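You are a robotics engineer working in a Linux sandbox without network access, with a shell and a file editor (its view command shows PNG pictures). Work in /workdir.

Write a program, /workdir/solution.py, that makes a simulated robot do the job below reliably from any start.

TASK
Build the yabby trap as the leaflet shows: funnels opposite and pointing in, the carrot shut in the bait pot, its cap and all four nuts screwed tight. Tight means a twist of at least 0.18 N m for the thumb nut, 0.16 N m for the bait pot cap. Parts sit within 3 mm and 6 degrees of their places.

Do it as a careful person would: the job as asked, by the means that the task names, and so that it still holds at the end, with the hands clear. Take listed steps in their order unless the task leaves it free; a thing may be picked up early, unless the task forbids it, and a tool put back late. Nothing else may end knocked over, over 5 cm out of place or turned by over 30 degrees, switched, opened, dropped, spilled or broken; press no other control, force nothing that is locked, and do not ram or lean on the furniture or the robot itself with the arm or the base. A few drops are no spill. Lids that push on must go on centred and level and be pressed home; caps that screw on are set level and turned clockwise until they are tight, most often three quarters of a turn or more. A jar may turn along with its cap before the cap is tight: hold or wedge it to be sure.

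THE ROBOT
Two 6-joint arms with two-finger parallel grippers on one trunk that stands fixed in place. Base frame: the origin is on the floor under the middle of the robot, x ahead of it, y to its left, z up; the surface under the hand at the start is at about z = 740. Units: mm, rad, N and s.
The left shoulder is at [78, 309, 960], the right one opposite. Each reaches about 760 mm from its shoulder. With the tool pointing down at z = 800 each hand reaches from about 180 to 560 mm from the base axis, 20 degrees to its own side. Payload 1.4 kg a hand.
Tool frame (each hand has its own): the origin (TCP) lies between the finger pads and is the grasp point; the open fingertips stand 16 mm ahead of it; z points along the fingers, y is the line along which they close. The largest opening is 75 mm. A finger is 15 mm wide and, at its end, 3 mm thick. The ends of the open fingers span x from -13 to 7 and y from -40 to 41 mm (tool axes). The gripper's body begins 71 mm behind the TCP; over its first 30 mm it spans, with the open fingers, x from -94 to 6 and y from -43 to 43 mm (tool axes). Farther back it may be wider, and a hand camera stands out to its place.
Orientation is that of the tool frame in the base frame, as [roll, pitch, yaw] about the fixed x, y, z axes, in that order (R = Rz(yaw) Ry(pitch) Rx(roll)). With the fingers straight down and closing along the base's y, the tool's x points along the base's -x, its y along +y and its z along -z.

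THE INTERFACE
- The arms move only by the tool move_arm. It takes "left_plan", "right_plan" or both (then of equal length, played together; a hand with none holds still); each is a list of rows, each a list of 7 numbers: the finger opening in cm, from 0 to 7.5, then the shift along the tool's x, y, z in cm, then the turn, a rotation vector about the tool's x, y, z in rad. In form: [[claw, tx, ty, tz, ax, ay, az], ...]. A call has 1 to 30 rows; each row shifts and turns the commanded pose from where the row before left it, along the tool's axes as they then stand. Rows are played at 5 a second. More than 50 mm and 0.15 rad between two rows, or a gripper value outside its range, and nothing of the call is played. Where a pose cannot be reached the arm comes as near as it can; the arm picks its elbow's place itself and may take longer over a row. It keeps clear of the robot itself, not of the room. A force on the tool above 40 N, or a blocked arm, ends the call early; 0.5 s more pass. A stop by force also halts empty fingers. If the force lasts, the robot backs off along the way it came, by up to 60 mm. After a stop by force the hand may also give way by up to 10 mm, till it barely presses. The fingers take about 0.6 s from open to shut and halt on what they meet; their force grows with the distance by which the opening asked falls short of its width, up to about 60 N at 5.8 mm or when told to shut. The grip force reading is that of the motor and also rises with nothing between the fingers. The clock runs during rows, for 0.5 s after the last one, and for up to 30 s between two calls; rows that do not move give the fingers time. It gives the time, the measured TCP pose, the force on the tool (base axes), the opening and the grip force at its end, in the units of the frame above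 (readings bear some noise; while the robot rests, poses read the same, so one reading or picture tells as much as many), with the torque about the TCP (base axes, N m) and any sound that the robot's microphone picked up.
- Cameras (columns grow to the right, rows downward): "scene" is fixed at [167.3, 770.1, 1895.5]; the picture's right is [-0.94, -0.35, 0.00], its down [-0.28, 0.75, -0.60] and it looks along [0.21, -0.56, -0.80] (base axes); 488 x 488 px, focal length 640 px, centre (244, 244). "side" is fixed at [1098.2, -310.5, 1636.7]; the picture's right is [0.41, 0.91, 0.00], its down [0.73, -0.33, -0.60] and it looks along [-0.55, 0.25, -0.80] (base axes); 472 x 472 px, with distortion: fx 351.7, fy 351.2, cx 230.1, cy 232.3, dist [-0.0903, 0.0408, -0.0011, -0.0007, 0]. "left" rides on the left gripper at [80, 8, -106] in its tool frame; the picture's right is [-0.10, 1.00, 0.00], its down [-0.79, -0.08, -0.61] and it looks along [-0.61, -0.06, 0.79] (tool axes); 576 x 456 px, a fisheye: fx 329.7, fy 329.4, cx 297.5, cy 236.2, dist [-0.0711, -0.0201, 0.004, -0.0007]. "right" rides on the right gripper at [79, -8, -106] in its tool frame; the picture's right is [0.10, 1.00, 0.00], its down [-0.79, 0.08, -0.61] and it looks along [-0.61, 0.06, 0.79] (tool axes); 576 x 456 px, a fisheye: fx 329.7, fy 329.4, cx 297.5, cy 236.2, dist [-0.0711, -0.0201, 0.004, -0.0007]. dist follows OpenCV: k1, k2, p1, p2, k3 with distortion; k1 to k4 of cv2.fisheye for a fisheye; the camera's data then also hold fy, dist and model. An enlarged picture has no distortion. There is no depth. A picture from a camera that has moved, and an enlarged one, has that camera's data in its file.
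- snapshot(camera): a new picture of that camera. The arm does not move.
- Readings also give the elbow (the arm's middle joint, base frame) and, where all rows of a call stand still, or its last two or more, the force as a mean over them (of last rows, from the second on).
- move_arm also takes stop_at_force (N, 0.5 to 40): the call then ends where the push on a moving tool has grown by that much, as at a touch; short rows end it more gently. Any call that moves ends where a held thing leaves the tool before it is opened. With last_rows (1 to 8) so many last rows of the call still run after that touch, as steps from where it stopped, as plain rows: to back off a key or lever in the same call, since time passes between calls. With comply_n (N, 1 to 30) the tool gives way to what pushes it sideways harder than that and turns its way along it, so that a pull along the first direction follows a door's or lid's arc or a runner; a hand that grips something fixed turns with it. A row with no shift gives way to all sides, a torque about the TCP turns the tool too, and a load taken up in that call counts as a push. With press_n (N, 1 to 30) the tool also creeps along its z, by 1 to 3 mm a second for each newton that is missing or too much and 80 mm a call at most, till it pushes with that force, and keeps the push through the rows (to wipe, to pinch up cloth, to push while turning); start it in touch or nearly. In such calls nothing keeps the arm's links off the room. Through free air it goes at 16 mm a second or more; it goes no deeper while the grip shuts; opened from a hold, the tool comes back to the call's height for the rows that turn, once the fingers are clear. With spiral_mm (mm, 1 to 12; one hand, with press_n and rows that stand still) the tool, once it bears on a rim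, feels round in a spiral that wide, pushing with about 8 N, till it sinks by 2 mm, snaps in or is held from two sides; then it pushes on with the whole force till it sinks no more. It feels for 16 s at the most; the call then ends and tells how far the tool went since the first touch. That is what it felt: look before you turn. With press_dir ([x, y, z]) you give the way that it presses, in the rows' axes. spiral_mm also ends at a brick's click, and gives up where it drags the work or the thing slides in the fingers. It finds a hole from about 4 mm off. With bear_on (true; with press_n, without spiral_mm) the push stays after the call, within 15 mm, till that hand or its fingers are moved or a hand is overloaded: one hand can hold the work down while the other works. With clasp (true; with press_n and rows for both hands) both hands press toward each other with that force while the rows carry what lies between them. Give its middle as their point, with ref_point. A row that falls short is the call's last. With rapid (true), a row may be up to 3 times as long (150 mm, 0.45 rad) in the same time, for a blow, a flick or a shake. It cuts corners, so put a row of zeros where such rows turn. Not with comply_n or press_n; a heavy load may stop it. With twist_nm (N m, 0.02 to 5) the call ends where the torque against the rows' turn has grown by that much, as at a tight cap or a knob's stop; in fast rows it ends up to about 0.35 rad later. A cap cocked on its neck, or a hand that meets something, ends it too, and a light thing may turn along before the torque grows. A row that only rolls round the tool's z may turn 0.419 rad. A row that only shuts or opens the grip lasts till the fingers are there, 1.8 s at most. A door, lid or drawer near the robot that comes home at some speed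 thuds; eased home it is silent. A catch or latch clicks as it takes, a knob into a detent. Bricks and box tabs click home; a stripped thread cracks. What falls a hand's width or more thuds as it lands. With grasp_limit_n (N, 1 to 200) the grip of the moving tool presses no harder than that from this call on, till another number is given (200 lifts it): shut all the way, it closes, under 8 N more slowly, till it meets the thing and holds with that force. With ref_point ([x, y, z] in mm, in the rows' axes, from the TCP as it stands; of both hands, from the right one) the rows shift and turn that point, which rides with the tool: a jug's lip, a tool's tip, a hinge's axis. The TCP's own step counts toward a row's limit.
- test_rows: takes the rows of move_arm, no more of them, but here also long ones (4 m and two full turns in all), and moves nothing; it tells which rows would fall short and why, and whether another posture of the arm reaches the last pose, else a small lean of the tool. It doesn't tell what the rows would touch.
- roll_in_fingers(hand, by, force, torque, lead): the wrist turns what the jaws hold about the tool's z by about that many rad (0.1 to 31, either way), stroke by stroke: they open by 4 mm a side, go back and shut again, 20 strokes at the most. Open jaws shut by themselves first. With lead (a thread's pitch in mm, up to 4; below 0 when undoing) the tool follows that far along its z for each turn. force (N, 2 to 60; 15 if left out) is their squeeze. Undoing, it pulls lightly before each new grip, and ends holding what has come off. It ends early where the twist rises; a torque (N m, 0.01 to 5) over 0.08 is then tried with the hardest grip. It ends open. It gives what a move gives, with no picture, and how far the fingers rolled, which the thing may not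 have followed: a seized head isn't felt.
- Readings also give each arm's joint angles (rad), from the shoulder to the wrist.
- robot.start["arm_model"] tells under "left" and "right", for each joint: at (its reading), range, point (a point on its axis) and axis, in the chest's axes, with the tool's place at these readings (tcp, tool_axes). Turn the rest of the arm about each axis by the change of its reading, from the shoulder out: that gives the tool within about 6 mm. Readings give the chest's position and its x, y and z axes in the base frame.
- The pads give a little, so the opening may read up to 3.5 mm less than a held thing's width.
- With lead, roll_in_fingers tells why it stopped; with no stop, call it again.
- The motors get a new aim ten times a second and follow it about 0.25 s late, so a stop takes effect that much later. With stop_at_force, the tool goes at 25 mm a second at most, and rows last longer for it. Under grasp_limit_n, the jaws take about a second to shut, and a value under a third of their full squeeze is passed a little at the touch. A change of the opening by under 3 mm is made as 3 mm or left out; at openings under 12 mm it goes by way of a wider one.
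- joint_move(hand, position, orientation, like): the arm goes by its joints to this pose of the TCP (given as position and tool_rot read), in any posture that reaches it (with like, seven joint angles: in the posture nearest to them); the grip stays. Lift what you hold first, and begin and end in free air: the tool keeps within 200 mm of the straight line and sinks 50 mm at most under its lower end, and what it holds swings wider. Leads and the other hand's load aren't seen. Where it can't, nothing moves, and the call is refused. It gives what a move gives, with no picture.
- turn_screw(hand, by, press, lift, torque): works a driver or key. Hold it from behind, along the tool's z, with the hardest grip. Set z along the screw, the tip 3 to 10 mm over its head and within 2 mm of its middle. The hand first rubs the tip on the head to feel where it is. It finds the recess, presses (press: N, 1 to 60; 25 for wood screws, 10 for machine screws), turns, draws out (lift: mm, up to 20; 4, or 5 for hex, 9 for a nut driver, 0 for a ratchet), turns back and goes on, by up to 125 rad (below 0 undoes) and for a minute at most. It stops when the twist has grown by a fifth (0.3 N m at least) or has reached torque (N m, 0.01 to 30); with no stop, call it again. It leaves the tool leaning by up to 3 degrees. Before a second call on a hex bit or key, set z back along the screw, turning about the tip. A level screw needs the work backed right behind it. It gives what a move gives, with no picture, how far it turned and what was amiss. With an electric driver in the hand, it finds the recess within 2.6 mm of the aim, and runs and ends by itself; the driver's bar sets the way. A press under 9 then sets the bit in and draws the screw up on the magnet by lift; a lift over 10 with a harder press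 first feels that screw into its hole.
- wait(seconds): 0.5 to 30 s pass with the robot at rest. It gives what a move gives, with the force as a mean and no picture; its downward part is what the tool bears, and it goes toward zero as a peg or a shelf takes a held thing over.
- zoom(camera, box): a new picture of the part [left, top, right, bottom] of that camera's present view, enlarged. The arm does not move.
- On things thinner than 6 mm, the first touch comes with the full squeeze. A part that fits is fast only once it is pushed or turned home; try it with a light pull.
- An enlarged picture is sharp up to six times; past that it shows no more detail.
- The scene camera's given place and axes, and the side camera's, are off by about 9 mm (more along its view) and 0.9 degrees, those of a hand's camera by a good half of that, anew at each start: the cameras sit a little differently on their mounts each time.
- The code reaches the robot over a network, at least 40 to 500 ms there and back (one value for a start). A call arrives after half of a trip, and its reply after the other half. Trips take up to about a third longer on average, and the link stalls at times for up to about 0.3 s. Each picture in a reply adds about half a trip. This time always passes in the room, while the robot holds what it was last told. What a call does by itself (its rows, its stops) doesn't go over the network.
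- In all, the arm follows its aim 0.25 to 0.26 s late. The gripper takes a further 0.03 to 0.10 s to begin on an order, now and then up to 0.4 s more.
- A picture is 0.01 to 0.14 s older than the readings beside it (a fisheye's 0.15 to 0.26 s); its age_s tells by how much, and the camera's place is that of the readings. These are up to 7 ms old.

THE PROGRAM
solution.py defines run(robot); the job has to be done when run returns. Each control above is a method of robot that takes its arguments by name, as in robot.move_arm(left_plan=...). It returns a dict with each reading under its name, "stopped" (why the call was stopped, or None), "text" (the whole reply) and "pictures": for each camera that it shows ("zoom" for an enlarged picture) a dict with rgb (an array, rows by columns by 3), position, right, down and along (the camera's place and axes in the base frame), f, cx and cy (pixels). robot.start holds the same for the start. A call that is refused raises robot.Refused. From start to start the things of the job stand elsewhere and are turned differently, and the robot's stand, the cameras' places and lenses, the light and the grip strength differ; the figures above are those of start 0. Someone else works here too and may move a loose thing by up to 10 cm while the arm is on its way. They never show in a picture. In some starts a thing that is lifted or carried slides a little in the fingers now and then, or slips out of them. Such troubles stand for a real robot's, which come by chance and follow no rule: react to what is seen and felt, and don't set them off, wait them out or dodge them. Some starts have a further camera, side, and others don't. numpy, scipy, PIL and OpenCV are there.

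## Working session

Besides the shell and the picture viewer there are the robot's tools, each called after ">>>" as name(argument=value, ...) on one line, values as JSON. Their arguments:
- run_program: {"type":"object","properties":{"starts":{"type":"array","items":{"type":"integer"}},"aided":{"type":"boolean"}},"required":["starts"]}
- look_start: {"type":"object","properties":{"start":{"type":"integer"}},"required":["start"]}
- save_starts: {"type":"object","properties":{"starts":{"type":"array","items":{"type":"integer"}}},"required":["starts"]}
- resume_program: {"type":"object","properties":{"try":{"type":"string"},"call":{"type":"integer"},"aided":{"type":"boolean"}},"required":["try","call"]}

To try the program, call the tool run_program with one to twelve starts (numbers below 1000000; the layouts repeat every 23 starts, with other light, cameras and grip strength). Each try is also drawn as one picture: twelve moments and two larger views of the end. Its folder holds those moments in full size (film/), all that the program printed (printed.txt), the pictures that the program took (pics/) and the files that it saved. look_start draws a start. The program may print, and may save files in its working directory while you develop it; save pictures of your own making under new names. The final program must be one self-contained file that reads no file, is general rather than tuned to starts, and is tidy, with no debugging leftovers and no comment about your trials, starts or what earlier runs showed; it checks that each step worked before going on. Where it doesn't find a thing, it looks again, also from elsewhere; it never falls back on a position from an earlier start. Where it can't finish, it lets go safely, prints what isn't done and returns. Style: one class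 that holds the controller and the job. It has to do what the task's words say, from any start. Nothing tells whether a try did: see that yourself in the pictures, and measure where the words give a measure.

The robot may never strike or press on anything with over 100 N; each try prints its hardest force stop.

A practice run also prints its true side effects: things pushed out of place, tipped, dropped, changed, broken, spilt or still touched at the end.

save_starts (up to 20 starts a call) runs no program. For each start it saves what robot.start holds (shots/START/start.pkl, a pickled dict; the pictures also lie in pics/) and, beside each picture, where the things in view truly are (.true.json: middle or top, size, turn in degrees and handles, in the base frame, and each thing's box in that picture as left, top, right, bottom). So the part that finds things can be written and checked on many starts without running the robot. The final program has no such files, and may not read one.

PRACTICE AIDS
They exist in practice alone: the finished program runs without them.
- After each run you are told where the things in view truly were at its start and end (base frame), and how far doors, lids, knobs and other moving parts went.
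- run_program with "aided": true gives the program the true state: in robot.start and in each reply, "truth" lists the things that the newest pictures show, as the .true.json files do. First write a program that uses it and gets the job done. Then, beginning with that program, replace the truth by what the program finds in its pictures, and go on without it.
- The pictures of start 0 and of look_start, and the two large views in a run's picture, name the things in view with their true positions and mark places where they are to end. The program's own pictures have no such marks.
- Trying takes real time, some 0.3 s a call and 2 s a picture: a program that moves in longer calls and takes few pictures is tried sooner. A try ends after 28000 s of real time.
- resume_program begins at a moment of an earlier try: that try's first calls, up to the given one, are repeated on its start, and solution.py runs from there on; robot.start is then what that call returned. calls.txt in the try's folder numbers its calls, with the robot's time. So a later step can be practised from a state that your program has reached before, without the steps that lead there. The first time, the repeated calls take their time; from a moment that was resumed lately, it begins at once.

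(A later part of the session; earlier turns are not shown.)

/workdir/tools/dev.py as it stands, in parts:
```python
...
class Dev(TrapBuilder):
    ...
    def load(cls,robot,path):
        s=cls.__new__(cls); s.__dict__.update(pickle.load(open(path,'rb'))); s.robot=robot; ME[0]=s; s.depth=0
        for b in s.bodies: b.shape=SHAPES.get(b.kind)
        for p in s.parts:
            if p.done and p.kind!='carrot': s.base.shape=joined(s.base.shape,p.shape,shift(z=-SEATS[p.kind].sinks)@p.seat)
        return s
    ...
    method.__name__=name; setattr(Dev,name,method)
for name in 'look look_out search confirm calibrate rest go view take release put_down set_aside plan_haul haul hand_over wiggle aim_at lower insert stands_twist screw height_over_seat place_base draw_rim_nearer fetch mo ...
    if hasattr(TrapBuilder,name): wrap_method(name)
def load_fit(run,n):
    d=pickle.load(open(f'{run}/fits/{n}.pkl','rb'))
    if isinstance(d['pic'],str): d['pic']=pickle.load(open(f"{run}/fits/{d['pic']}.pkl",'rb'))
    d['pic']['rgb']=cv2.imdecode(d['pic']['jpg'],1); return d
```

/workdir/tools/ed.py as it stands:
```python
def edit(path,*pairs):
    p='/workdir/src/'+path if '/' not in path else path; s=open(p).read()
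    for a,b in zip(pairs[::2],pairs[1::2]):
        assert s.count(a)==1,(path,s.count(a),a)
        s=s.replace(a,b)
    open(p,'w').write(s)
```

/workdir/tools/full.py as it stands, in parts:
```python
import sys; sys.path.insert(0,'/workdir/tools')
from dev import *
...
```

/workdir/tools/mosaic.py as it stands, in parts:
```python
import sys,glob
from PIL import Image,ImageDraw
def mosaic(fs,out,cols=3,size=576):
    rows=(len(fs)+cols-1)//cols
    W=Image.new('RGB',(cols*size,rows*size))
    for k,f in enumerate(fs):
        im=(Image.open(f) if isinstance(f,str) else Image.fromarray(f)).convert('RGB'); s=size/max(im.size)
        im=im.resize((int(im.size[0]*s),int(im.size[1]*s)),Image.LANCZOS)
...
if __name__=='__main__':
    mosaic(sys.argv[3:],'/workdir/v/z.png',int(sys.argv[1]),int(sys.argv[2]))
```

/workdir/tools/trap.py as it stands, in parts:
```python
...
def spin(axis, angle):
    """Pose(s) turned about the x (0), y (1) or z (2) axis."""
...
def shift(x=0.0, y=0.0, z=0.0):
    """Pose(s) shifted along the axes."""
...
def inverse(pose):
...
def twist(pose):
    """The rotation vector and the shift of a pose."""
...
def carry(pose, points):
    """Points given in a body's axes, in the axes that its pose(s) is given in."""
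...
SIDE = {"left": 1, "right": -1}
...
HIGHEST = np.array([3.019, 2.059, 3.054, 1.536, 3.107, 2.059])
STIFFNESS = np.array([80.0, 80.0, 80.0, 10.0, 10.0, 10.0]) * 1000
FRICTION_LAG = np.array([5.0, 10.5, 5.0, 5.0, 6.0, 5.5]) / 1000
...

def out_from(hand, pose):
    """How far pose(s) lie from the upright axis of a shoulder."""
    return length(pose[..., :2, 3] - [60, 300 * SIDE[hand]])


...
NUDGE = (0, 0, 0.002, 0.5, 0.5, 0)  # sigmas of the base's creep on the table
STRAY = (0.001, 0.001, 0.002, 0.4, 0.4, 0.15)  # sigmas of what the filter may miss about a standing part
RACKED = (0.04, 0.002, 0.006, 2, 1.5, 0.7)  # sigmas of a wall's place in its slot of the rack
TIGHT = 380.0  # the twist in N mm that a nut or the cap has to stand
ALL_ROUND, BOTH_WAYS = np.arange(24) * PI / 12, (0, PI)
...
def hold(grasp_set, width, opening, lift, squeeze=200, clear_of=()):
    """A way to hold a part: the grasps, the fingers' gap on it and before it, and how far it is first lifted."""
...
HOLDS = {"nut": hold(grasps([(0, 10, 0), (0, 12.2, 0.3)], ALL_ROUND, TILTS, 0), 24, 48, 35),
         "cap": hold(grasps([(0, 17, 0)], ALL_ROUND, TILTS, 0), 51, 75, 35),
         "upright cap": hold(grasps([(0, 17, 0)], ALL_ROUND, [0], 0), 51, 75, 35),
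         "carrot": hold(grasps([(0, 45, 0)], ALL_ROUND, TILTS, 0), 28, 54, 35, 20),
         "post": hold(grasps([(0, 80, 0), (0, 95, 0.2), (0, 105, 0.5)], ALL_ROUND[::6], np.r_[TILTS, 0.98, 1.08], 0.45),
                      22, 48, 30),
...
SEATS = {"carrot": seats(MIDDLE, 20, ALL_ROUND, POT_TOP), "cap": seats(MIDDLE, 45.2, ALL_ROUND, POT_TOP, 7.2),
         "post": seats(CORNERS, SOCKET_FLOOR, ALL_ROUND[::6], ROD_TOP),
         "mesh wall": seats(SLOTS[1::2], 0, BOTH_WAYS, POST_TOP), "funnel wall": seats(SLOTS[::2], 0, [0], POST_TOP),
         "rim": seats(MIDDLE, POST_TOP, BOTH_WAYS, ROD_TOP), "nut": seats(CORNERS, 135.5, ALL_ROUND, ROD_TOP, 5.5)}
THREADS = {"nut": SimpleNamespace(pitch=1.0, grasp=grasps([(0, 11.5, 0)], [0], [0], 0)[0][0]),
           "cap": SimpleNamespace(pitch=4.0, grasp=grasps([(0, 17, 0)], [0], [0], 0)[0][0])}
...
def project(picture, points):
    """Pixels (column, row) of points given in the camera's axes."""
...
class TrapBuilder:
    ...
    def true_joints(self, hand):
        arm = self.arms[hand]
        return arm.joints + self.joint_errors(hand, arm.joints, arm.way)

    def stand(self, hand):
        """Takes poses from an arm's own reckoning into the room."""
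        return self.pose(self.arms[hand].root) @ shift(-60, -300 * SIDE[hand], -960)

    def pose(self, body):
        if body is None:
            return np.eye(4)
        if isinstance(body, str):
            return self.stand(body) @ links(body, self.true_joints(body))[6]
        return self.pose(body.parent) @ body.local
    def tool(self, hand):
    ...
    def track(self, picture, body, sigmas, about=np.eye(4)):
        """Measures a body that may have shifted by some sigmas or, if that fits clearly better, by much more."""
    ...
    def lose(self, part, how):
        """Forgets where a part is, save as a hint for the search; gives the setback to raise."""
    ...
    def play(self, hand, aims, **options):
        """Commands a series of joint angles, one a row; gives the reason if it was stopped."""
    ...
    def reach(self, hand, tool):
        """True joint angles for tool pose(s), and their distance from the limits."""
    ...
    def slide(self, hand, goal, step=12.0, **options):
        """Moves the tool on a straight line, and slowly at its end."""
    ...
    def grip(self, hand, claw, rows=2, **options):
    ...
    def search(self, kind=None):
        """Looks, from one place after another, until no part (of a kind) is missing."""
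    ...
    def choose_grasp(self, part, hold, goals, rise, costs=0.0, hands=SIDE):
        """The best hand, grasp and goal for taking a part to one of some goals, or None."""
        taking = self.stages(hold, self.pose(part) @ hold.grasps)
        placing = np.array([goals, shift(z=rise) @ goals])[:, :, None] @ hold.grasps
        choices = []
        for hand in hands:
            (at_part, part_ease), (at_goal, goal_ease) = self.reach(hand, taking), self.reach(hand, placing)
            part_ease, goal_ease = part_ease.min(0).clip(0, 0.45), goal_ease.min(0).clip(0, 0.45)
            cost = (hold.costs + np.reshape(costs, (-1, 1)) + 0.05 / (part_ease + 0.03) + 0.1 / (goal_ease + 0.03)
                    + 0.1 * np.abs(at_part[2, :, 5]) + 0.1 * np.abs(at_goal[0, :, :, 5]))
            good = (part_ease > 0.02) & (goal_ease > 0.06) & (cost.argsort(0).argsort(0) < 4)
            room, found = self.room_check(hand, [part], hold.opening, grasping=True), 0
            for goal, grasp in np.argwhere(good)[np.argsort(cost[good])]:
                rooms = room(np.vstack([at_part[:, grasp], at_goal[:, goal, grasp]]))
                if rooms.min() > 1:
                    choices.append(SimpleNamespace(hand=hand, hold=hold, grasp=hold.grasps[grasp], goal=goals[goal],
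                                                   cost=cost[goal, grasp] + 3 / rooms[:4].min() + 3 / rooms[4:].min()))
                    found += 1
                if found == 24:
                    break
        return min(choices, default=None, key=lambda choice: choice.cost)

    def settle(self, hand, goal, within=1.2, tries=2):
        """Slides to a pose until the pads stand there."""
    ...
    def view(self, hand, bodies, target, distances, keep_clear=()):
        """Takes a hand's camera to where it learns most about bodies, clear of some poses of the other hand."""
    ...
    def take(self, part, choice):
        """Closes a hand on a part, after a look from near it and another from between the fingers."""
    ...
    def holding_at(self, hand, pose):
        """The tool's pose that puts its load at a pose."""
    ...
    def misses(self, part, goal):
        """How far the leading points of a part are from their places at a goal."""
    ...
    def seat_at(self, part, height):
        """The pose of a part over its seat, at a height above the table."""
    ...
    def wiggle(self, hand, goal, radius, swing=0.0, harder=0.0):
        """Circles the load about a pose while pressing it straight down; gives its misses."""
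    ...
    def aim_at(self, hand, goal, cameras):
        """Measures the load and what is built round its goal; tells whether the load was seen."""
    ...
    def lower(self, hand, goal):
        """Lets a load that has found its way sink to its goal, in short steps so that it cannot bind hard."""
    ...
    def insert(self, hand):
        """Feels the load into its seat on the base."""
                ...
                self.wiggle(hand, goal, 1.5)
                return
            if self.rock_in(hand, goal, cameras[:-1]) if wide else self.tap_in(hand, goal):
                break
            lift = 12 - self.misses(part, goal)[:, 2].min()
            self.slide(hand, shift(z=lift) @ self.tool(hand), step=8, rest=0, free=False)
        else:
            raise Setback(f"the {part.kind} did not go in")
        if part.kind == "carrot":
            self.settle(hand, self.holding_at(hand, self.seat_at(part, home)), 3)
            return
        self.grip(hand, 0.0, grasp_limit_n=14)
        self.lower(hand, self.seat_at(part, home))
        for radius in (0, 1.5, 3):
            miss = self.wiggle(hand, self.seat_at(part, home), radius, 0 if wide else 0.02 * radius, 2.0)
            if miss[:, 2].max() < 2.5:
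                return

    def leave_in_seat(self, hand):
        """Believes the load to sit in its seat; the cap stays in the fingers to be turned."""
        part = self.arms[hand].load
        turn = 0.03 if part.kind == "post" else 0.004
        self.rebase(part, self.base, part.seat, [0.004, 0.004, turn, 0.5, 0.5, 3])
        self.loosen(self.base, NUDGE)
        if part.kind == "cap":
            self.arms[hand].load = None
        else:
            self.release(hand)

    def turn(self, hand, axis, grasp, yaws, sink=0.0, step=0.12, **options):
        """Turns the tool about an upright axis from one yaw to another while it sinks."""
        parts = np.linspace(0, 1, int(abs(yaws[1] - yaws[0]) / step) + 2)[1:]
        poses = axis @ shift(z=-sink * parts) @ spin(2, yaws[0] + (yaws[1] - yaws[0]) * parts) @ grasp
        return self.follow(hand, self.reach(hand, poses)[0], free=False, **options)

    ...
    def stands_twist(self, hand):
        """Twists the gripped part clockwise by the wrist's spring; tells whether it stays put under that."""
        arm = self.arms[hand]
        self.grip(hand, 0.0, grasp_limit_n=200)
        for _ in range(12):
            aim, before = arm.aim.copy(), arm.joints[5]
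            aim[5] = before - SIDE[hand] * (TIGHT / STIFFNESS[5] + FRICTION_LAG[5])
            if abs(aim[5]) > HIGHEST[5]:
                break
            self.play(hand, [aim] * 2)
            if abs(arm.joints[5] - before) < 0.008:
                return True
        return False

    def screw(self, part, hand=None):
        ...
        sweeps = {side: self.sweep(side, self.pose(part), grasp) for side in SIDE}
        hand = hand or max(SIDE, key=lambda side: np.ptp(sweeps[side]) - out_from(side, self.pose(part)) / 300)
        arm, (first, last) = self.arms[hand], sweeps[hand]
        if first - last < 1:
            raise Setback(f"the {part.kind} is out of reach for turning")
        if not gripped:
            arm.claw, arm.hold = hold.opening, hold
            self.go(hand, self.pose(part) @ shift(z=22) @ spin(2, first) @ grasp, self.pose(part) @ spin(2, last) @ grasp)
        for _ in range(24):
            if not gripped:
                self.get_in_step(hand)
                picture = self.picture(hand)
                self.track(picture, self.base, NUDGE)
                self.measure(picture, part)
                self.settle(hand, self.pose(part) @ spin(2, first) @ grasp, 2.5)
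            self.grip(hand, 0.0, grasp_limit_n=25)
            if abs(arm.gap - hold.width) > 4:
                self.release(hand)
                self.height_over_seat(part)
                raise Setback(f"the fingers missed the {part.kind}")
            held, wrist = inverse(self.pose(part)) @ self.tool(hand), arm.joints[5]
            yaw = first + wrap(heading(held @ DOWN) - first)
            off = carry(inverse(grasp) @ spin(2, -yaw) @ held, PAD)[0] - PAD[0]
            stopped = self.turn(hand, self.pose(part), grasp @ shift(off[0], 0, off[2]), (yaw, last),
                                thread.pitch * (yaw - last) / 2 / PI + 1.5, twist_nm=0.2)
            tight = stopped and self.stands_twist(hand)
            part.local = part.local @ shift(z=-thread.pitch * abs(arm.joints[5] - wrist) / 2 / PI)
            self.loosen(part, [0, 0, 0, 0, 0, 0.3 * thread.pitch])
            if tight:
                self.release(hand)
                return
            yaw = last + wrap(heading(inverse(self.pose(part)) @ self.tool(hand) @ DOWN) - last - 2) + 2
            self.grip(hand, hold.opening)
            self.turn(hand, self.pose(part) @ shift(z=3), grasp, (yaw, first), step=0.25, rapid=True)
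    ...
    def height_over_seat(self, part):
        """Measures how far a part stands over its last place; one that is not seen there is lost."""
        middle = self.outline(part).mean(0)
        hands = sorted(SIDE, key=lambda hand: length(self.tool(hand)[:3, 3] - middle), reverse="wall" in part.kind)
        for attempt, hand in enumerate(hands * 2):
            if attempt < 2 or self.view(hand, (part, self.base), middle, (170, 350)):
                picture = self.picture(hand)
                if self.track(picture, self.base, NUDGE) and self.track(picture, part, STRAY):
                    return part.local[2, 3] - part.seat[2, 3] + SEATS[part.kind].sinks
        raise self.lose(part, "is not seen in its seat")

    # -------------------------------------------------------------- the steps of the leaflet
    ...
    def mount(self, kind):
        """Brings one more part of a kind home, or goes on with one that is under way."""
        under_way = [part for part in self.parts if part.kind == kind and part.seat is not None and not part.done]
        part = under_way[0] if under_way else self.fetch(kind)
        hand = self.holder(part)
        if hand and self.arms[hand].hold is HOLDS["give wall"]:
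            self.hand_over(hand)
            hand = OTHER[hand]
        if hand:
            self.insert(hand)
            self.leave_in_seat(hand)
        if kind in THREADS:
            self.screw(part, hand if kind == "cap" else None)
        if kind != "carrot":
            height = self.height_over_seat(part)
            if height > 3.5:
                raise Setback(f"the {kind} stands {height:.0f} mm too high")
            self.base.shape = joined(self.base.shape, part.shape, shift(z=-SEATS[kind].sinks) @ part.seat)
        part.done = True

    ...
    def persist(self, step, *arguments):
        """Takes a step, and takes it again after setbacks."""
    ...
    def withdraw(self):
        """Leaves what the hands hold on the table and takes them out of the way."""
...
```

```bash
cd /workdir; cat > /tmp/t12.py <<'E'
import sys; sys.path.insert(0,'/workdir/tools')
from dev import *
from mosaic import mosaic
run=sys.argv[1]; ims=[]
for n in sys.argv[2:]:
    d=load_fit(run,n); c=project(d['pic'],carry(d['fit'].pose,[(0,0,6)]))[0].astype(int); r=48
    im=np.pad(d['pic']['rgb'],((r,r),(r,r),(0,0)))[c[1]:c[1]+2*r,c[0]:c[0]+2*r]
    im=cv2.resize((255*(im/255.)**.6).astype(np.uint8),None,fx=4,fy=4,interpolation=cv2.INTER_CUBIC); cv2.putText(im,n,(20,30),0,.7,(255,255,255),2); ims.append(im)
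mosaic(ims,'/workdir/v/z.png',4,384)
E
python3 /tmp/t12.py runs/035_start314 849 865 877 881 688 692 758 $(grep "nut match" runs/035_start314/log.txt | awk '$1==865{print $4}' | head -1)
```

```text
(no output)
```

View /workdir/v/z.png

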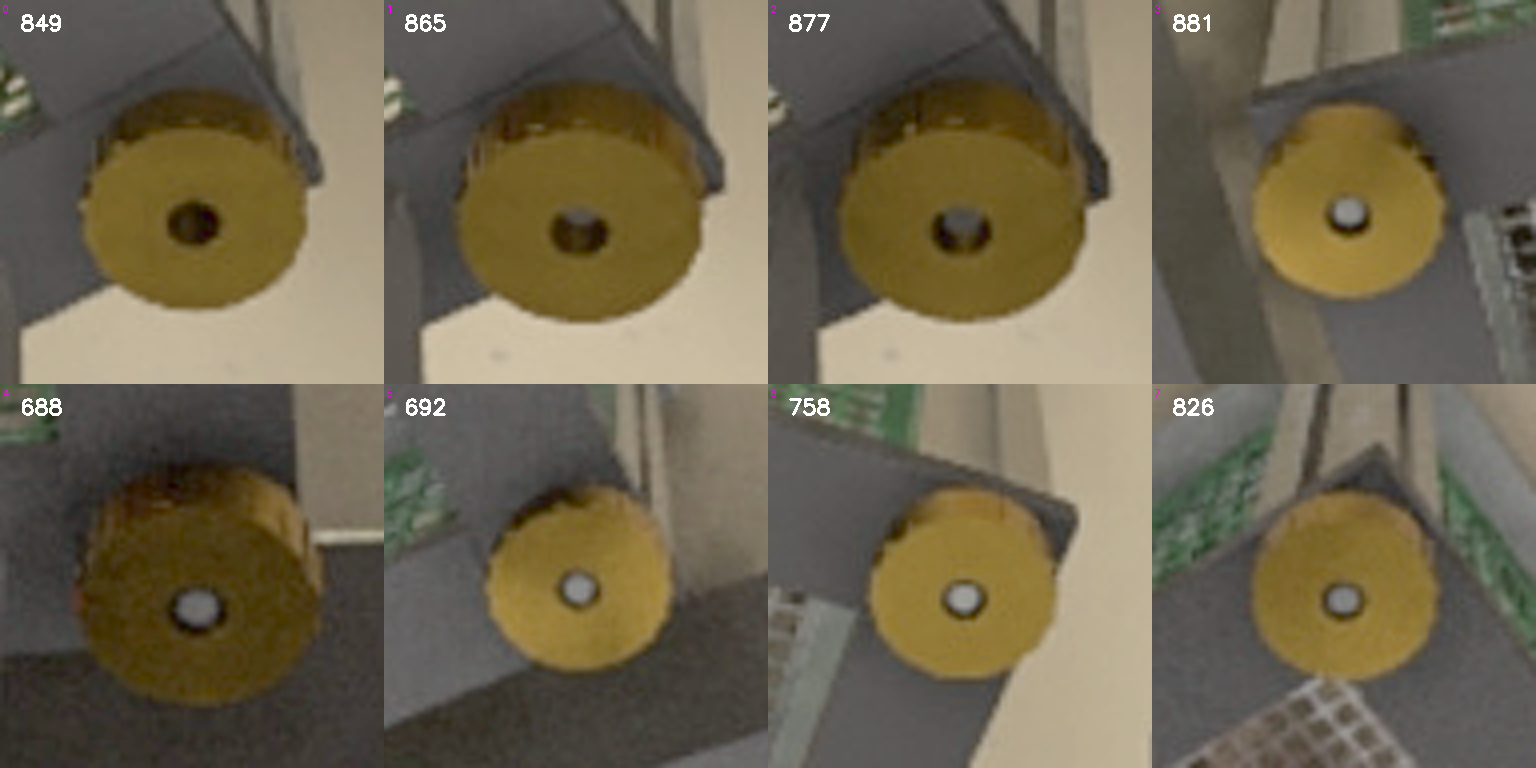

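```bash
cd /workdir; cat > tools/scr.py <<'E'
import sys,re
for run in sys.argv[1:]:
    out=[]; on=False
    for l in open(run+'/log.txt'):
        w=l.split()
        if '> screw' in l: on=True; cur=[w[4]+w[5][0]]; strokes=0; calls=0
        if not on: continue
        if 'grip 0' in l and not calls: strokes+=1
        if 'STOPPED' in l: cur.append('s%d r%s'%(strokes,re.search(r'row (\d+)',l).group(1)))
        if '> stands_twist' in l: calls=int(w[0])
        if '< stands_twist' in l: cur.append('n%d%s'%(int(w[0])-calls-1,w[4][0])); calls=0
        if '< height_over' in l: cur.append('h'+w[4]); out.append(' '.join(cur)); on=False
    print(run[-3:],' | '.join(out))
E
python3 tools/scr.py runs/034* runs/035*
```

```text
299 cap@302,-29r s3 r12 n1T h1.29 | nut@191,-144N s10 r10 n1T h-0.77 | nut@414,-141N s10 r25 n1T h0.28 | nut@188,80N hSETBACK
300 cap@303,27r s3 r25 n1T h1.14 | nut@190,-83N s10 r10 n2T h-0.79 | nut@414,139N s10 r26 n1T h-1.11 | nut@412,-85N s11 r3 n1T h-0.45 | nut@189,140N s10 r9 n2T h-2.36
301 cap@310,-1r s3 r3 n1T h0.48 | nut@188,-100N s10 r25 n3T h-1.03 | nut@408,-124N s10 r22 n2T h-0.38
302 cap@306,1r s3 r13 n2T h0.81 | nut@192,-106N s10 r9 n3T h0.45 | nut@417,-108N s10 r22 n1T h-0.65 | nut@196,118N s9 r27 n8T h-1.31 | nut@420,114N s10 r21 n3T h-2.88
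303 
304 
305 cap@312,0r s3 r19 n1T h1.05 | nut@203,-113N s10 r11 n1T h0.28 | nut@427,-107N s10 r21 n1T h0.01 | nut@197,110N s10 r13 n1T h-1.24 | nut@419,116N s10 r25 n1T h-1.59
306 cap@306,18r s3 r12 n2T h1.00 | nut@417,130N s10 r26 n2T h-0.34 | nut@416,-94N s10 r27 n1T h-0.92
307 cap@315,0r s1 r3 n4T h7.54 | cap@315,0N s3 r11 n1T h1.46 | nut@203,-114N s10 r14 n1T h0.30 | nut@429,-111N s10 r25 n1T h-0.08 | nut@203,109N s10 r15 n1T h-0.52 | nut@426,111N s10 r25 n1T h-0.59
308 cap@315,6r s3 r12 n2T h1.19 | nut@206,-112N s10 r10 n1T h-0.98 | nut@431,-102N s10 r22 n1T h-0.47 | nut@197,110N s10 r14 n1T h-1.92 | nut@421,119N s10 r21 n1T h-0.67
309 cap@315,0r s3 r13 n2T h1.29
310 cap@312,26r s3 r30 n2T h0.84 | nut@201,-87N s10 r18 n2T h-0.85 | nut@198,137N s10 r9 n2T h-2.32 | nut@425,-83N s10 r23 n2T h-0.51 | nut@423,141N s10 r24 n1T h-0.86
311 cap@316,3r s3 r13 n2T h1.09 | nut@204,117N s10 r27 n1T h-1.08 | nut@203,-107N s10 r16 n2T h0.70 | nut@429,-108N s10 r25 n2T h-0.30 | nut@429,116N s10 r28 n2T h-0.79
312 cap@315,0r s3 r12 n2T h0.94 | nut@209,-112N s11 r3 n1T h0.96 | nut@435,-114N s10 r24 n1T h-0.18 | nut@213,109N s10 r20 n2T h-0.94 | nut@435,109N s10 r24 n1T h-0.41
313 cap@314,24r s3 r14 n1T h0.52 | nut@200,-86N s10 r26 n2T h0.56 | nut@429,134N s10 r25 n2T h-0.58 | nut@425,-88N s10 r22 n1T h-0.72 | nut@203,137N s10 r17 n3T h-1.07
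314 cap@315,0r s3 r24 n2T h0.52 | nut@207,-116N s11 r4 n6T h-1.31 | nut@422,117N s10 r24 n2T h-0.21 | nut@430,-108N s11 r3 n1T h-0.34 | nut@200,108N s8 r27 n5T h0.56
```

```bash
cd /workdir; cat > /tmp/t13.py <<'E'
import sys,re
for run in sys.argv[1:]:
    out={}; kind=None; fin=False
    for l in open(run+'/log.txt'):
        if '> mount' in l: kind=' '.join(l.split()[4:]); cur=[]; out.setdefault(kind,[]).append(cur)
        if '> wiggle' in l: fin=l.strip().endswith('2.00')
        if '< wiggle' in l and fin: v=[float(x) for x in re.findall(r'-?\d+\.\d*',l)]; cur.append(max(v[2::3]))
    print(run[-3:],*['%s: %s'%(k[0],' '.join('/'.join(map(str,c)) for c in v)) for k,v in out.items() if k not in('cap','carrot')],sep=' | ')
E
python3 /tmp/t13.py runs/034* runs/035*; grep -n -B8 -A14 "STOPPED.*left the tool\|lose" runs/035_start313/log.txt | grep -v "fit .* \(scene\|side\)" | cut -c1-190 | head -90
```

```text
299 | p: -0.8 -0.9 -0.7 0.2 | m: -0.1 -0.4 | f: -1.4 -0.8 | r: 0.6 | n:    -1.3 -1.2    2.2
300 | p: 5.1/-0.8 -0.3 -0.5 -0.1 | m: -1.3 0.2 | f: -1.0 -1.1 | r: -0.2 | n: -2.4 -1.5    -2.3 -2.1
301 | p: -0.5 0.2 0.1 -0.2 | m: 0.3 -0.2 | f: -1.5 -0.6 | r: 1.0 | n: -1.4      -1.6      
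302 | p: -0.8 0.3 -0.3 -0.1 | m: -0.6 -0.3 | f: -1.7 -1.7 | r: 0.4 | n: -2.2 -2.1 -2.4 -0.8
303
304
305 | p:  -0.5 -1.1 -0.6 -1.2 | m: -0.8 -0.7 | f: -0.1 -0.2 | r: 0.6 | n: 0.7 -2.4 -1.6 -0.7
306 | p: -0.1 0.3 -0.8 -0.9 | m: -0.1 -1.2 | f: -0.7 -0.7 | r: -0.1 | n: -1.3 -0.9      
307 | p: 0.2 -0.8 -0.5 -0.1 | m: 0.2 0.4 | f: 0.3 -1.0 | r: 1.0 | n: -1.0 -1.0 -1.6 -0.3
308 | p: -1.2 -1.1 4.1/-1.6 -1.1 | m: -1.9 -0.2 | f: -1.0 -1.1 | r: -0.0 | n: -0.1 -1.6 -1.5 -2.7
309 | p: 2.1       
310 | p: 5.5/-1.1 -0.3 -0.8 5.4/-0.5 | m: -1.7 0.5 | f: -0.3 -1.6 | r: 1.2 | n: -0.8 -1.9 -1.5 -3.1
311 | p: -0.1 -0.8 -0.3 -1.4 | m: 0.8 -0.9 | f: -0.4 -1.4 | r: 3.3/0.3 | n: -1.2 -2.2 -1.5 -0.3
312 | p: 0.1 -1.9 -0.7 -1.5 | m: -0.6 1.2 | f: -0.2 -1.2 | r: 0.3 | n: -0.6 -1.0 -1.7 -1.3
313 | p: -0.2 -1.5 -0.3 0.2 | m: 0.1 -1.3 | f: -0.5 -1.0 | r:  0.0 | n: -2.1 -2.1 -2.1  -1.5
314 | p: 0.2 -0.3 -0.9 -0.1 | m: -3.3 -0.7 | f: 0.2 -1.0 | r: 0.4 | n: -0.4 -1.5 -3.0 -2.6
1178- 482  830     > go right P(690 -267 828 y86 t41) P(710 -271 806 y86 t41) P(729 -276 783 y86 t41) P(729 -276 813 y86 t41)
1179- 485  840     fit 589 right rim match 0.94 n 173 surprise 2.1 stout 0.6 move [ 0.1 -0.1 -0.3 -0.8  1.6 -0.8]
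1180- 488  844     fit 590 right rim match 0.89 n 157 surprise 1.4 stout 1.1 move [ 0.  -0.  -0.   0.7  0.2 -0.3]
1181- 490  846     fit 591 right rim match 0.90 n 155 surprise 1.2 stout 1.1 move [-0.   0.  -0.  -0.1 -0.2  0.3]
1182- 492  850     grip 0 r tcp [ 727.3 -274.2  782.3] lag [  2  11 -20  11   4  -1] F [1.7, -0.1, -0.1] T [0.0, -0.12, 0.01] gap 25.3 50.0
1183- 493  852   < fetch rim@731,-275 
1184- 493  852   > insert right
1185- 493  852    > go right P(312 18 950 y173 t41) P(312 18 925 y173 t41) P(312 18 905 y173 t41)
1186: 494  854     STOPPED move_arm stopped in row 5 (right hand): the held thing left the tool; the commanded pose is now the measured one
1187: 494  854     > lose rim@709,-187 slipped out of the fingers
1188: 494  854     < lose the rim slipped out of the fingers 
1189- 494  854    < go SETBACK the rim slipped out of the fingers
1190- 494  854   < insert SETBACK the rim slipped out of the fingers
1191- 494  854  < mount SETBACK the rim slipped out of the fingers
1192- 494  854  > recover
1193- 496  858   grip 48 r tcp [ 701.8 -187.5  883.8] lag [0 0 0 0 1 1] F [1.4, 0.5, 0.0] T [0.01, -0.03, 0.0] gap 48.2 0.1
1194- 497  860   > search
1195- 497  860    > look side
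1197- 498  860     > confirm side rim@709,-187 724.50 -257.50 1.57
1201- 499  860     < confirm True 
1202- 499  860  > mount rim
--
1815- 868 1756     > search
1816- 868 1756    > take nut@315,-346 choice(right tilt 10 at [-0.6  0.1 19. ] goal P(204 137 876 y75 t0) cost 1.55)
1817- 868 1756     > go right P(305 -344 818 y165 t10) P(310 -345 789 y165 t10) P(315 -347 759 y165 t10) P(315 -347 794 y165 t10)
1818- 871 1763     fit 867 right nut match 0.85 n 50 surprise 0.9 stout -0.6 move [ 0.  -0.   0.   0.8 -0.   0.1]
1819- 874 1767     fit 868 right nut match 0.85 n 45 surprise 1.1 stout -0.4 move [-0.  -0.1 -0.   0.6  0.3  0.1]
1820- 877 1770     fit 869 right nut match 0.84 n 45 surprise 0.6 stout -0.4 move [ 0.   0.  -0.  -0.1  0.  -0.1]
1821- 880 1774     grip 0 r tcp [ 310.8 -346.2  759.5] lag [  4  11   1 -31  -1   8] F [-2.1, -0.4, 5.6] T [0.03, 0.03, -0.03] gap 23.4 50.2
1822: 881 1776    STOPPED move_arm stopped in row 5 (right hand): the held thing left the tool; the commanded pose is now the measured one
1823: 881 1776    > lose nut@318,-348 slipped out of the fingers
1824: 881 1776    < lose the nut slipped out of the fingers 
1825- 881 1776   < fetch SETBACK the nut slipped out of the fingers
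1826- 881 1776  < mount SETBACK the nut slipped out of the fingers
1827- 881 1776  > recover
1828- 882 1778   grip 48 r tcp [ 313.7 -346.9  792.4] lag [-1  0  0  0  0 -1] F [0.0, -0.4, 0.1] T [0.01, -0.01, 0.0] gap 47.6 0.1
1829- 883 1781   > search
1830- 883 1781    > look side
1832- 884 1781     > confirm side nut@318,-348 315.00 -350.50 0.00
```

```bash
cd /workdir; cat > /tmp/e1.py <<'E'
import sys; sys.path.insert(0,'/workdir/tools')
from ed import edit
edit('f_fit.py','''        arm = self.arms[hand]
        self.grip(hand, 0.0, grasp_limit_n=200)
        for _ in range(12):
            aim, before = arm.aim.copy(), arm.joints[5]
            aim[5] = before - SIDE[hand] * (TIGHT / STIFFNESS[5] + FRICTION_LAG[5])
            if abs(aim[5]) > HIGHEST[5]:
                break
            self.play(hand, [aim] * 2)
            if abs(arm.joints[5] - before) < 0.008:
                return True
        return False
''','''        self.grip(hand, 0.0, grasp_limit_n=200)
        for _ in range(4):
            before = self.tool(hand)
            joints, margin = self.reach(hand, before @ spin(2, TIGHT / STIFFNESS[5]))
            if margin < 0.02 or self.follow(hand, [joints], free=False):
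                break
            if twist(inverse(before) @ self.tool(hand))[2] < 0.008:
                return True
        return False
''',
'''        for _ in range(24):
            if not gripped:''','''        for stroke in range(24):
            if not gripped:''',
'tight = stopped and self.stands_twist(hand)','tight = stopped and stroke > 0 and self.stands_twist(hand)',
'''        if part.kind == "carrot":
            self.settle(hand, self.holding_at(hand, self.seat_at(part, home)), 3)
            return
        self.grip(hand, 0.0, grasp_limit_n=14)
        self.lower(hand, self.seat_at(part, home))
        for radius in (0, 1.5, 3):
            miss = self.wiggle(hand, self.seat_at(part, home), radius, 0 if wide else 0.02 * radius, 2.0)
            if miss[:, 2].max() < 2.5:
                return
''','''        if part.kind == "carrot":
            self.settle(hand, self.holding_at(hand, self.seat_at(part, home)), 3)
        else:
            self.press_home(hand)

    def press_home(self, hand):
        """Takes a load that has found its way down to its seat; a post has to be turned into its square socket."""
        part = self.arms[hand].load
        goal, post = self.pose(self.base) @ part.seat, part.kind == "post"
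        self.grip(hand, 0.0, grasp_limit_n=14)
        self.lower(hand, goal)
        for radius in (1.5, 3) if post else (0, 1.5, 3):
            if self.wiggle(hand, goal, radius, 0.02 * radius * post, 2.0)[:, 2].max() < 2:
                return

    def press_again(self, part):
        """Takes hold of a part that stands too high and works it home."""
        goal = self.pose(self.base) @ part.seat
        choice = self.choose_grasp(part, HOLDS[part.kind], goal[None], 0)
        if choice is not None:
            self.take(part, choice)
            self.slide(choice.hand, self.holding_at(choice.hand, shift(z=8 + self.misses(part, goal)[:, 2].max()) @ goal), step=4)
            self.aim_at(choice.hand, self.pose(part), [choice.hand])
            self.press_home(choice.hand)
            self.leave_in_seat(choice.hand)
''',
'''        for attempt, hand in enumerate(hands * 2):
            if attempt < 2 or self.view(hand, (part, self.base), middle, (170, 350)):
                picture = self.picture(hand)
                if self.track(picture, self.base, NUDGE) and self.track(picture, part, STRAY):
                    return part.local[2, 3] - part.seat[2, 3] + SEATS[part.kind].sinks
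        raise self.lose(part, "is not seen in its seat")
''','''        height = None
        for attempt, hand in enumerate(hands * 2):
            if attempt < 2 or self.view(hand, (part, self.base), middle, (170, 350)):
                picture = self.picture(hand)
                if self.track(picture, self.base, NUDGE) and self.track(picture, part, STRAY):
                    height = part.local[2, 3] - part.seat[2, 3] + SEATS[part.kind].sinks
                    if height < 2.5 or attempt > 1:
                        break
        if height is None:
            raise self.lose(part, "is not seen in its seat")
        return height
''')
edit('g_job.py','''            self.leave_in_seat(hand)
        if kind in THREADS:
''','''            self.leave_in_seat(hand)
        elif kind not in THREADS:
            self.press_again(part)
        if kind in THREADS:
''')
edit('e_handle.py','''            cost = (hold.costs + np.reshape(costs, (-1, 1)) + 0.05 / (part_ease + 0.03) + 0.1 / (goal_ease + 0.03)
                    + 0.1 * np.abs(at_part[2, :, 5]) + 0.1 * np.abs(at_goal[0, :, :, 5]))
''','''            cost = (hold.costs + np.reshape(costs, (-1, 1)) + 0.05 / (part_ease + 0.03) + 0.1 / (goal_ease + 0.03)
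                    + strain(at_part).max(0) + strain(at_goal).max(0))
''')
edit('a_geometry.py','''def out_from(hand, pose):''','''def strain(joints):
    """The cost of a rolled wrist and of a stretched elbow, with which the arm would swing."""
    return 0.1 * np.abs(joints[..., 5]) + 4 * np.maximum(1 - joints[..., 2], 0) ** 2


def out_from(hand, pose):''','TIGHT = 380.0','TIGHT = 360.0')
E
python3 /tmp/e1.py; tools/build.sh; sed -i 's/tap_in rock_in turn_over/tap_in rock_in turn_over press_again/' tools/dev.py
cat > solution.py <<'E'
import sys; sys.path.insert(0,'/workdir/tools')
from dev import *
import trap
class D(Dev):
    def stands_twist(s,hand):
        s.loud=True; r=super().stands_twist(hand); s.loud=False
        if r:
            for T in (500,700,900):
                trap.TIGHT=T; s.loud=True; print(T,super().stands_twist(hand)); s.loud=False
            trap.TIGHT=360
        return r
    loud=False
    def follow(s,hand,path,*a,**k):
        b=s.tool(hand); r=super().follow(hand,path,*a,**k)
        if s.loud: print('  turned %.0f'%(1000*twist(inverse(b)@s.tool(hand))[2]),s.reply[hand+'_ft_torque'],s.reply[hand+'_force'],[l for l in s.reply['text'].split('\n') if not l.startswith(('left','right','chest','time'))])
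        return r
def run(robot):
    s=D.load(robot,'/workdir/runs/035_start314/s865.pkl'); s.persist(s.mount,'nut'); s.withdraw()
E
```

```text
(no output)
```

>>> resume_program(try="runs/035_start314", call=865)

```text
start 314: the program ran to its end; ended at 2118 s after 159 calls; force stops 0; side effects: none; picture: runs/038_start314/film.png
truly, at the start (base frame, mm): yabby trap base middle [577.0, 19.0, 811.0], turned -179.0 degrees; corner post middle [317.0, 465.0, 796.0], turned -103.0 degrees; mesh wall middle [484.0, 192.0, 800.0], turned 1.0 degrees; corner post middle [535.0, 454.0, 796.0], turned -89.0 degrees; mesh wall middle [483.0, 246.0, 800.0], turned 1.0 degrees; corner post middle [501.0, 503.0, 796.0], turned -56.0 degrees; funnel wall middle [483.0, 309.0, 800.0], turned 1.0 degrees; corner post middle [470.0, 409.0, 796.0], turned -109.0 degrees; funnel wall middle [482.0, 363.0, 800.0], turned 1.0 degrees; carrot chunk middle [403.0, -247.0, 764.0], turned 166.0 degrees; top rim middle [656.0, -276.0, 764.0], turned -82.0 degrees; thumb nut middle [476.0, -260.0, 746.0], turned -11.0 degrees; thumb nut middle [441.0, -412.0, 746.0], turned -95.0 degrees; thumb nut middle [372.0, 76.0, 746.0], turned -11.0 degrees; thumb nut middle [333.0, 3.0, 746.0], turned 24.0 degrees; bait pot cap middle [371.0, -425.0, 752.0], turned 8.0 degrees
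truly, at the end (base frame, mm): yabby trap base middle [317.0, 5.0, 811.0], turned -177.0 degrees; corner post middle [423.0, 122.0, 806.0], turned -177.0 degrees; mesh wall middle [428.0, 10.0, 808.0], turned -87.0 degrees; corner post middle [210.0, -113.0, 806.0], turned -178.0 degrees; mesh wall middle [205.0, -1.0, 808.0], turned -87.0 degrees; corner post middle [434.0, -101.0, 806.0], turned -178.0 degrees; funnel wall middle [322.0, -99.0, 808.0], turned 3.0 degrees; corner post middle [200.0, 111.0, 806.0], turned -178.0 degrees; funnel wall middle [312.0, 108.0, 808.0], turned -177.0 degrees; top rim middle [317.0, 5.0, 886.0], turned 2.0 degrees; thumb nut middle [211.0, -113.0, 876.0], turned -79.0 degrees; thumb nut middle [200.0, 111.0, 876.0], turned -57.0 degrees; thumb nut middle [423.0, 122.0, 876.0], turned -173.0 degrees; thumb nut middle [434.0, -102.0, 876.0], turned 165.0 degrees; bait pot cap middle [317.0, 5.0, 791.0], turned -78.0 degrees; wall rack middle [483.0, 271.0, 755.0], turned 1.0 degrees
  turned 10 [-0.09, -0.22, 0.2] [2.0, -2.8, -0.2] []
  turned 5 [0.03, -0.23, 0.2] [0.5, -3.8, 0.8] []
  turned 21 [0.08, 0.06, 0.2] [1.4, -3.4, 2.4] []
  turned 19 [0.17, -0.09, 0.24] [2.4, -3.8, 1.7] []
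  turned 15 [-0.08, -0.2, 0.28] [1.5, -3.0, 0.4] []
  turned 11 [-0.17, -0.24, 0.25] [1.8, -3.1, 0.9] []
500 False
  turned 30 [-0.06, -0.07, 0.29] [1.7, -3.3, 0.4] []
  turned 26 [0.01, -0.14, 0.33] [2.9, -3.1, 1.2] []
  turned 23 [-0.22, -0.11, 0.38] [2.5, -1.6, 1.1] []
  turned 23 [-0.09, -0.25, 0.39] [1.3, -2.1, 0.6] []
700 False
  turned 36 [0.01, -0.24, 0.41] [1.8, -2.4, -0.8] []
  turned 34 [-0.01, -0.24, 0.42] [2.1, -4.6, 1.5] []
  turned 31 [-0.12, 0.09, 0.48] [2.9, -2.3, 2.1] []
  turned 56 [-0.02, 0.11, 0.29] [1.6, -3.0, 0.1] []
900 False
```

```bash
cd /workdir; grep -h "TEXT" runs/03[4-8]*/log.txt | cut -c12-140 | sed 's/[0-9]\+/N/g' | sort | uniq -c | sort -rn | head; grep -il "thud\|crack\|click" runs/*/log.txt runs/*/printed.txt | head; grep -A60 "STOPPED" runs/038_start314/log.txt | grep -v "base match" | cut -c1-180 | head -70; python3 -c "
import pickle;d=pickle.load(open('shots/0/start.pkl','rb'));print([k for k in d])"
```

```text
     64   TEXT stops so far: N, the hardest at N N
     18    TEXT stops so far: N, the hardest at N N
     17   TEXT stopped in row N (right hand): the torque grew by the amount asked; the commanded pose is now the measured one
      7   TEXT left hand out of reach, approached as far as the arm can: row N (row N: the arm would meet the robot's body; short by N.N 
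      6   TEXT stopped in row N (left hand): the torque grew by the amount asked; the commanded pose is now the measured one
      3  TEXT stops so far: N, the hardest at N N
      3     TEXT stops so far: N, the hardest at N N
      2    TEXT left hand out of reach, approached as far as the arm can: row N (row N: the arm would meet the robot's body; short by N.N
      1   TEXT stops so far: N, the hardest at N N stopped in row N (left hand): the torque grew by the amount asked; the commanded pos
      1   TEXT left hand out of reach, approached as far as the arm can: row N (row N: the arm would meet the robot's body; short by N.N
runs/034_start304/log.txt
 998 2082    STOPPED move_arm stopped in row 27 (left hand): the torque grew by the amount asked; the commanded pose is now the measured one
 998 2082    pushed miss [-1.6 -1.8  1.9] l tcp [197.2 106.9 888. ] lag [0 0 0 0 0 0] F [0.5, 0.7, 1.0] T [0.08, 0.1, -0.07] gap 23.3 21.2
 998 2082    > stands_twist left
 999 2083     grip 0 l tcp [197.  106.7 888. ] lag [-1  0  0  0  0 -1] F [-0.8, 2.1, 0.7] T [-0.01, 0.0, -0.1] gap 22.9 58.2
1000 2084     pushed miss [-0.2 -0.3  0.1] l tcp [196.9 106.4 888.1] lag [  7 -15  14  -7  -1 -32] F [2.0, -2.8, -0.2] T [-0.09, -0.22, 0.2] gap 22.9 58.6
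1001 2085     pushed miss [-0.   0.  -0.1] l tcp [196.9 106.4 888. ] lag [  7 -16  13  -5  -4 -37] F [0.5, -3.8, 0.8] T [0.03, -0.23, 0.2] gap 22.9 58.2
1001 2085    < stands_twist True 
1001 2085    > stands_twist left
1002 2086     grip 0 l tcp [196.9 106.4 888. ] lag [  7 -14  12  -5  -4 -34] F [1.3, -3.6, 1.0] T [-0.02, -0.04, 0.21] gap 22.9 57.7
1003 2088     pushed miss [-0.2 -0.1 -0.1] l tcp [196.7 106.4 887.9] lag [  8 -11  10  -2  -1 -34] F [1.4, -3.4, 2.4] T [0.08, 0.06, 0.2] gap 22.9 57.4
1004 2089     pushed miss [-0.1  0.1 -0. ] l tcp [196.6 106.4 887.9] lag [  8 -12  11  -4  -2 -36] F [2.4, -3.8, 1.7] T [0.17, -0.09, 0.24] gap 22.9 57.7
1005 2090     pushed miss [0.1 0.  0. ] l tcp [196.7 106.5 887.9] lag [ 10 -15  15  -7   0 -38] F [1.5, -3.0, 0.4] T [-0.08, -0.2, 0.28] gap 22.9 57.2
1006 2091     pushed miss [-0.1 -0.1 -0. ] l tcp [196.7 106.3 887.9] lag [  8 -17  16  -8  -2 -44] F [1.8, -3.1, 0.9] T [-0.17, -0.24, 0.25] gap 22.9 57.9
1006 2091    < stands_twist False 
1006 2091    > stands_twist left
1007 2092     grip 0 l tcp [196.7 106.3 887.9] lag [  8 -17  16  -8  -2 -39] F [1.1, -3.9, 0.6] T [-0.17, -0.29, 0.25] gap 22.9 58.1
1008 2093     pushed miss [-0.2  0.1 -0. ] l tcp [196.5 106.5 887.9] lag [  8 -13  12  -4  -2 -45] F [1.7, -3.3, 0.4] T [-0.06, -0.07, 0.29] gap 22.9 58.0
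1009 2095     pushed miss [ 0.  -0.1 -0. ] l tcp [196.5 106.4 887.9] lag [ 10 -18  17  -8  -1 -47] F [2.9, -3.1, 1.2] T [0.01, -0.14, 0.33] gap 22.9 57.8
1010 2096     pushed miss [-0.1  0.2 -0. ] l tcp [196.4 106.6 887.9] lag [ 10 -14  13  -4  -2 -51] F [2.5, -1.6, 1.1] T [-0.22, -0.11, 0.38] gap 22.9 58.1
1011 2097     pushed miss [ 0.   0.1 -0. ] l tcp [196.5 106.6 887.9] lag [ 11 -16  15  -6   0 -50] F [1.3, -2.1, 0.6] T [-0.09, -0.25, 0.39] gap 22.9 57.6
1011 2097    < stands_twist False 
1011 2097    > stands_twist left
1012 2098     grip 0 l tcp [196.5 106.6 887.9] lag [ 10 -15  15  -6   0 -45] F [0.5, -2.7, -0.9] T [-0.02, -0.26, 0.3] gap 22.9 57.9
1013 2099     pushed miss [-0.1  0.1  0.1] l tcp [196.4 106.7 888. ] lag [ 10 -16  15  -5  -1 -57] F [1.8, -2.4, -0.8] T [0.01, -0.24, 0.41] gap 22.9 57.8
1014 2100     pushed miss [ 0.  -0.1 -0. ] l tcp [196.4 106.6 887.9] lag [ 10 -14  14  -2  -1 -60] F [2.1, -4.6, 1.5] T [-0.01, -0.24, 0.42] gap 23.1 58.2
1015 2101     pushed miss [-0.5  0.1  0.1] l tcp [196.  106.7 888. ] lag [  8 -14  13  -3  -2 -64] F [2.9, -2.3, 2.1] T [-0.12, 0.09, 0.48] gap 23.1 58.2
1016 2102     pushed miss [-0.2  0.  -0. ] l tcp [195.7 106.7 888. ] lag [  6 -14  13  -5  -2 -41] F [1.6, -3.0, 0.1] T [-0.02, 0.11, 0.29] gap 23.1 58.3
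1016 2102    < stands_twist False 
1016 2102    > release left
1017 2103     pushed miss [ 0.2 -0.2 -0.1] l tcp [195.9 106.5 887.9] lag [ 4 -1  5 -6 -4 -6] F [0.4, -0.2, 1.0] T [0.32, 0.16, 0.1] gap 23.1 59.2
1018 2105     grip 48 l tcp [196.6 105.1 887.9] lag [ 2 -1  5  1 -5 -7] F [0.8, -0.1, 0.6] T [0.06, -0.06, -0.02] gap 48.1 0.0
1019 2107   < screw None cpu 6
1019 2107   > height_over_seat nut@197,108
1020 2107    fit 894 left nut match 0.54 n 21 surprise 2.8 stout -0.5 move [ 0.  -0.   0.1 -1.6  0.2  1.3]
1020 2107    fit 895 left nut match 0.77 n 21 surprise 2.3 stout 1.2 move [-0.  -0.   0.1 -2.3  2.   0.9]
1020 2107    fit 896 left nut match 0.77 n 21 surprise 1.4 stout 1.1 move [ 0.   0.1  0.2 -2.2  2.   1.2]
1020 2107   < height_over_seat -1.30 
1020 2107  < mount None cpu 8
1020 2107  SAVED s1020
1020 2107  left root [  0.8 -33.3   0.1  -0.3   2.   -2.1] off [ -1.7  18.2   4.7   2.  -28.   41. ] flex [ 0.   0.7 -0.1  6.9  8.8  0. ] back [-2.4 -0.6 -0.2 -0.5 -0.6 -0.5] sag [
1020 2107  right root [ -1.5 -11.1   0.1  -1.   -0.7  -1. ] off [ -3.9   5.6  -1.3  13.5 -10.  -84.5] flex [ 0.   0.5  0.6  3.5  6.4 -0. ] back [-2.7 -0.4 -0.6 -0.2 -0.8 -0.4] sag 
1020 2107  > rest left
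1023 2116  < rest True 
1023 2116  > rest right
1024 2118  < rest True 
['stopped', 'text', 'time', 'left_position', 'left_tool_rot', 'left_force', 'left_ft_torque', 'left_finger_gap', 'left_grip_force', 'left_joint angles', 'left_elbow', 'right_position', 'right_tool_rot', 'right_force', 'right_ft_torque', 'right_finger_gap', 'right_grip_force', 'right_joint angles', 'right_elbow', 'chest position', 'chest axes', 'pictures', 'arm_model']
```

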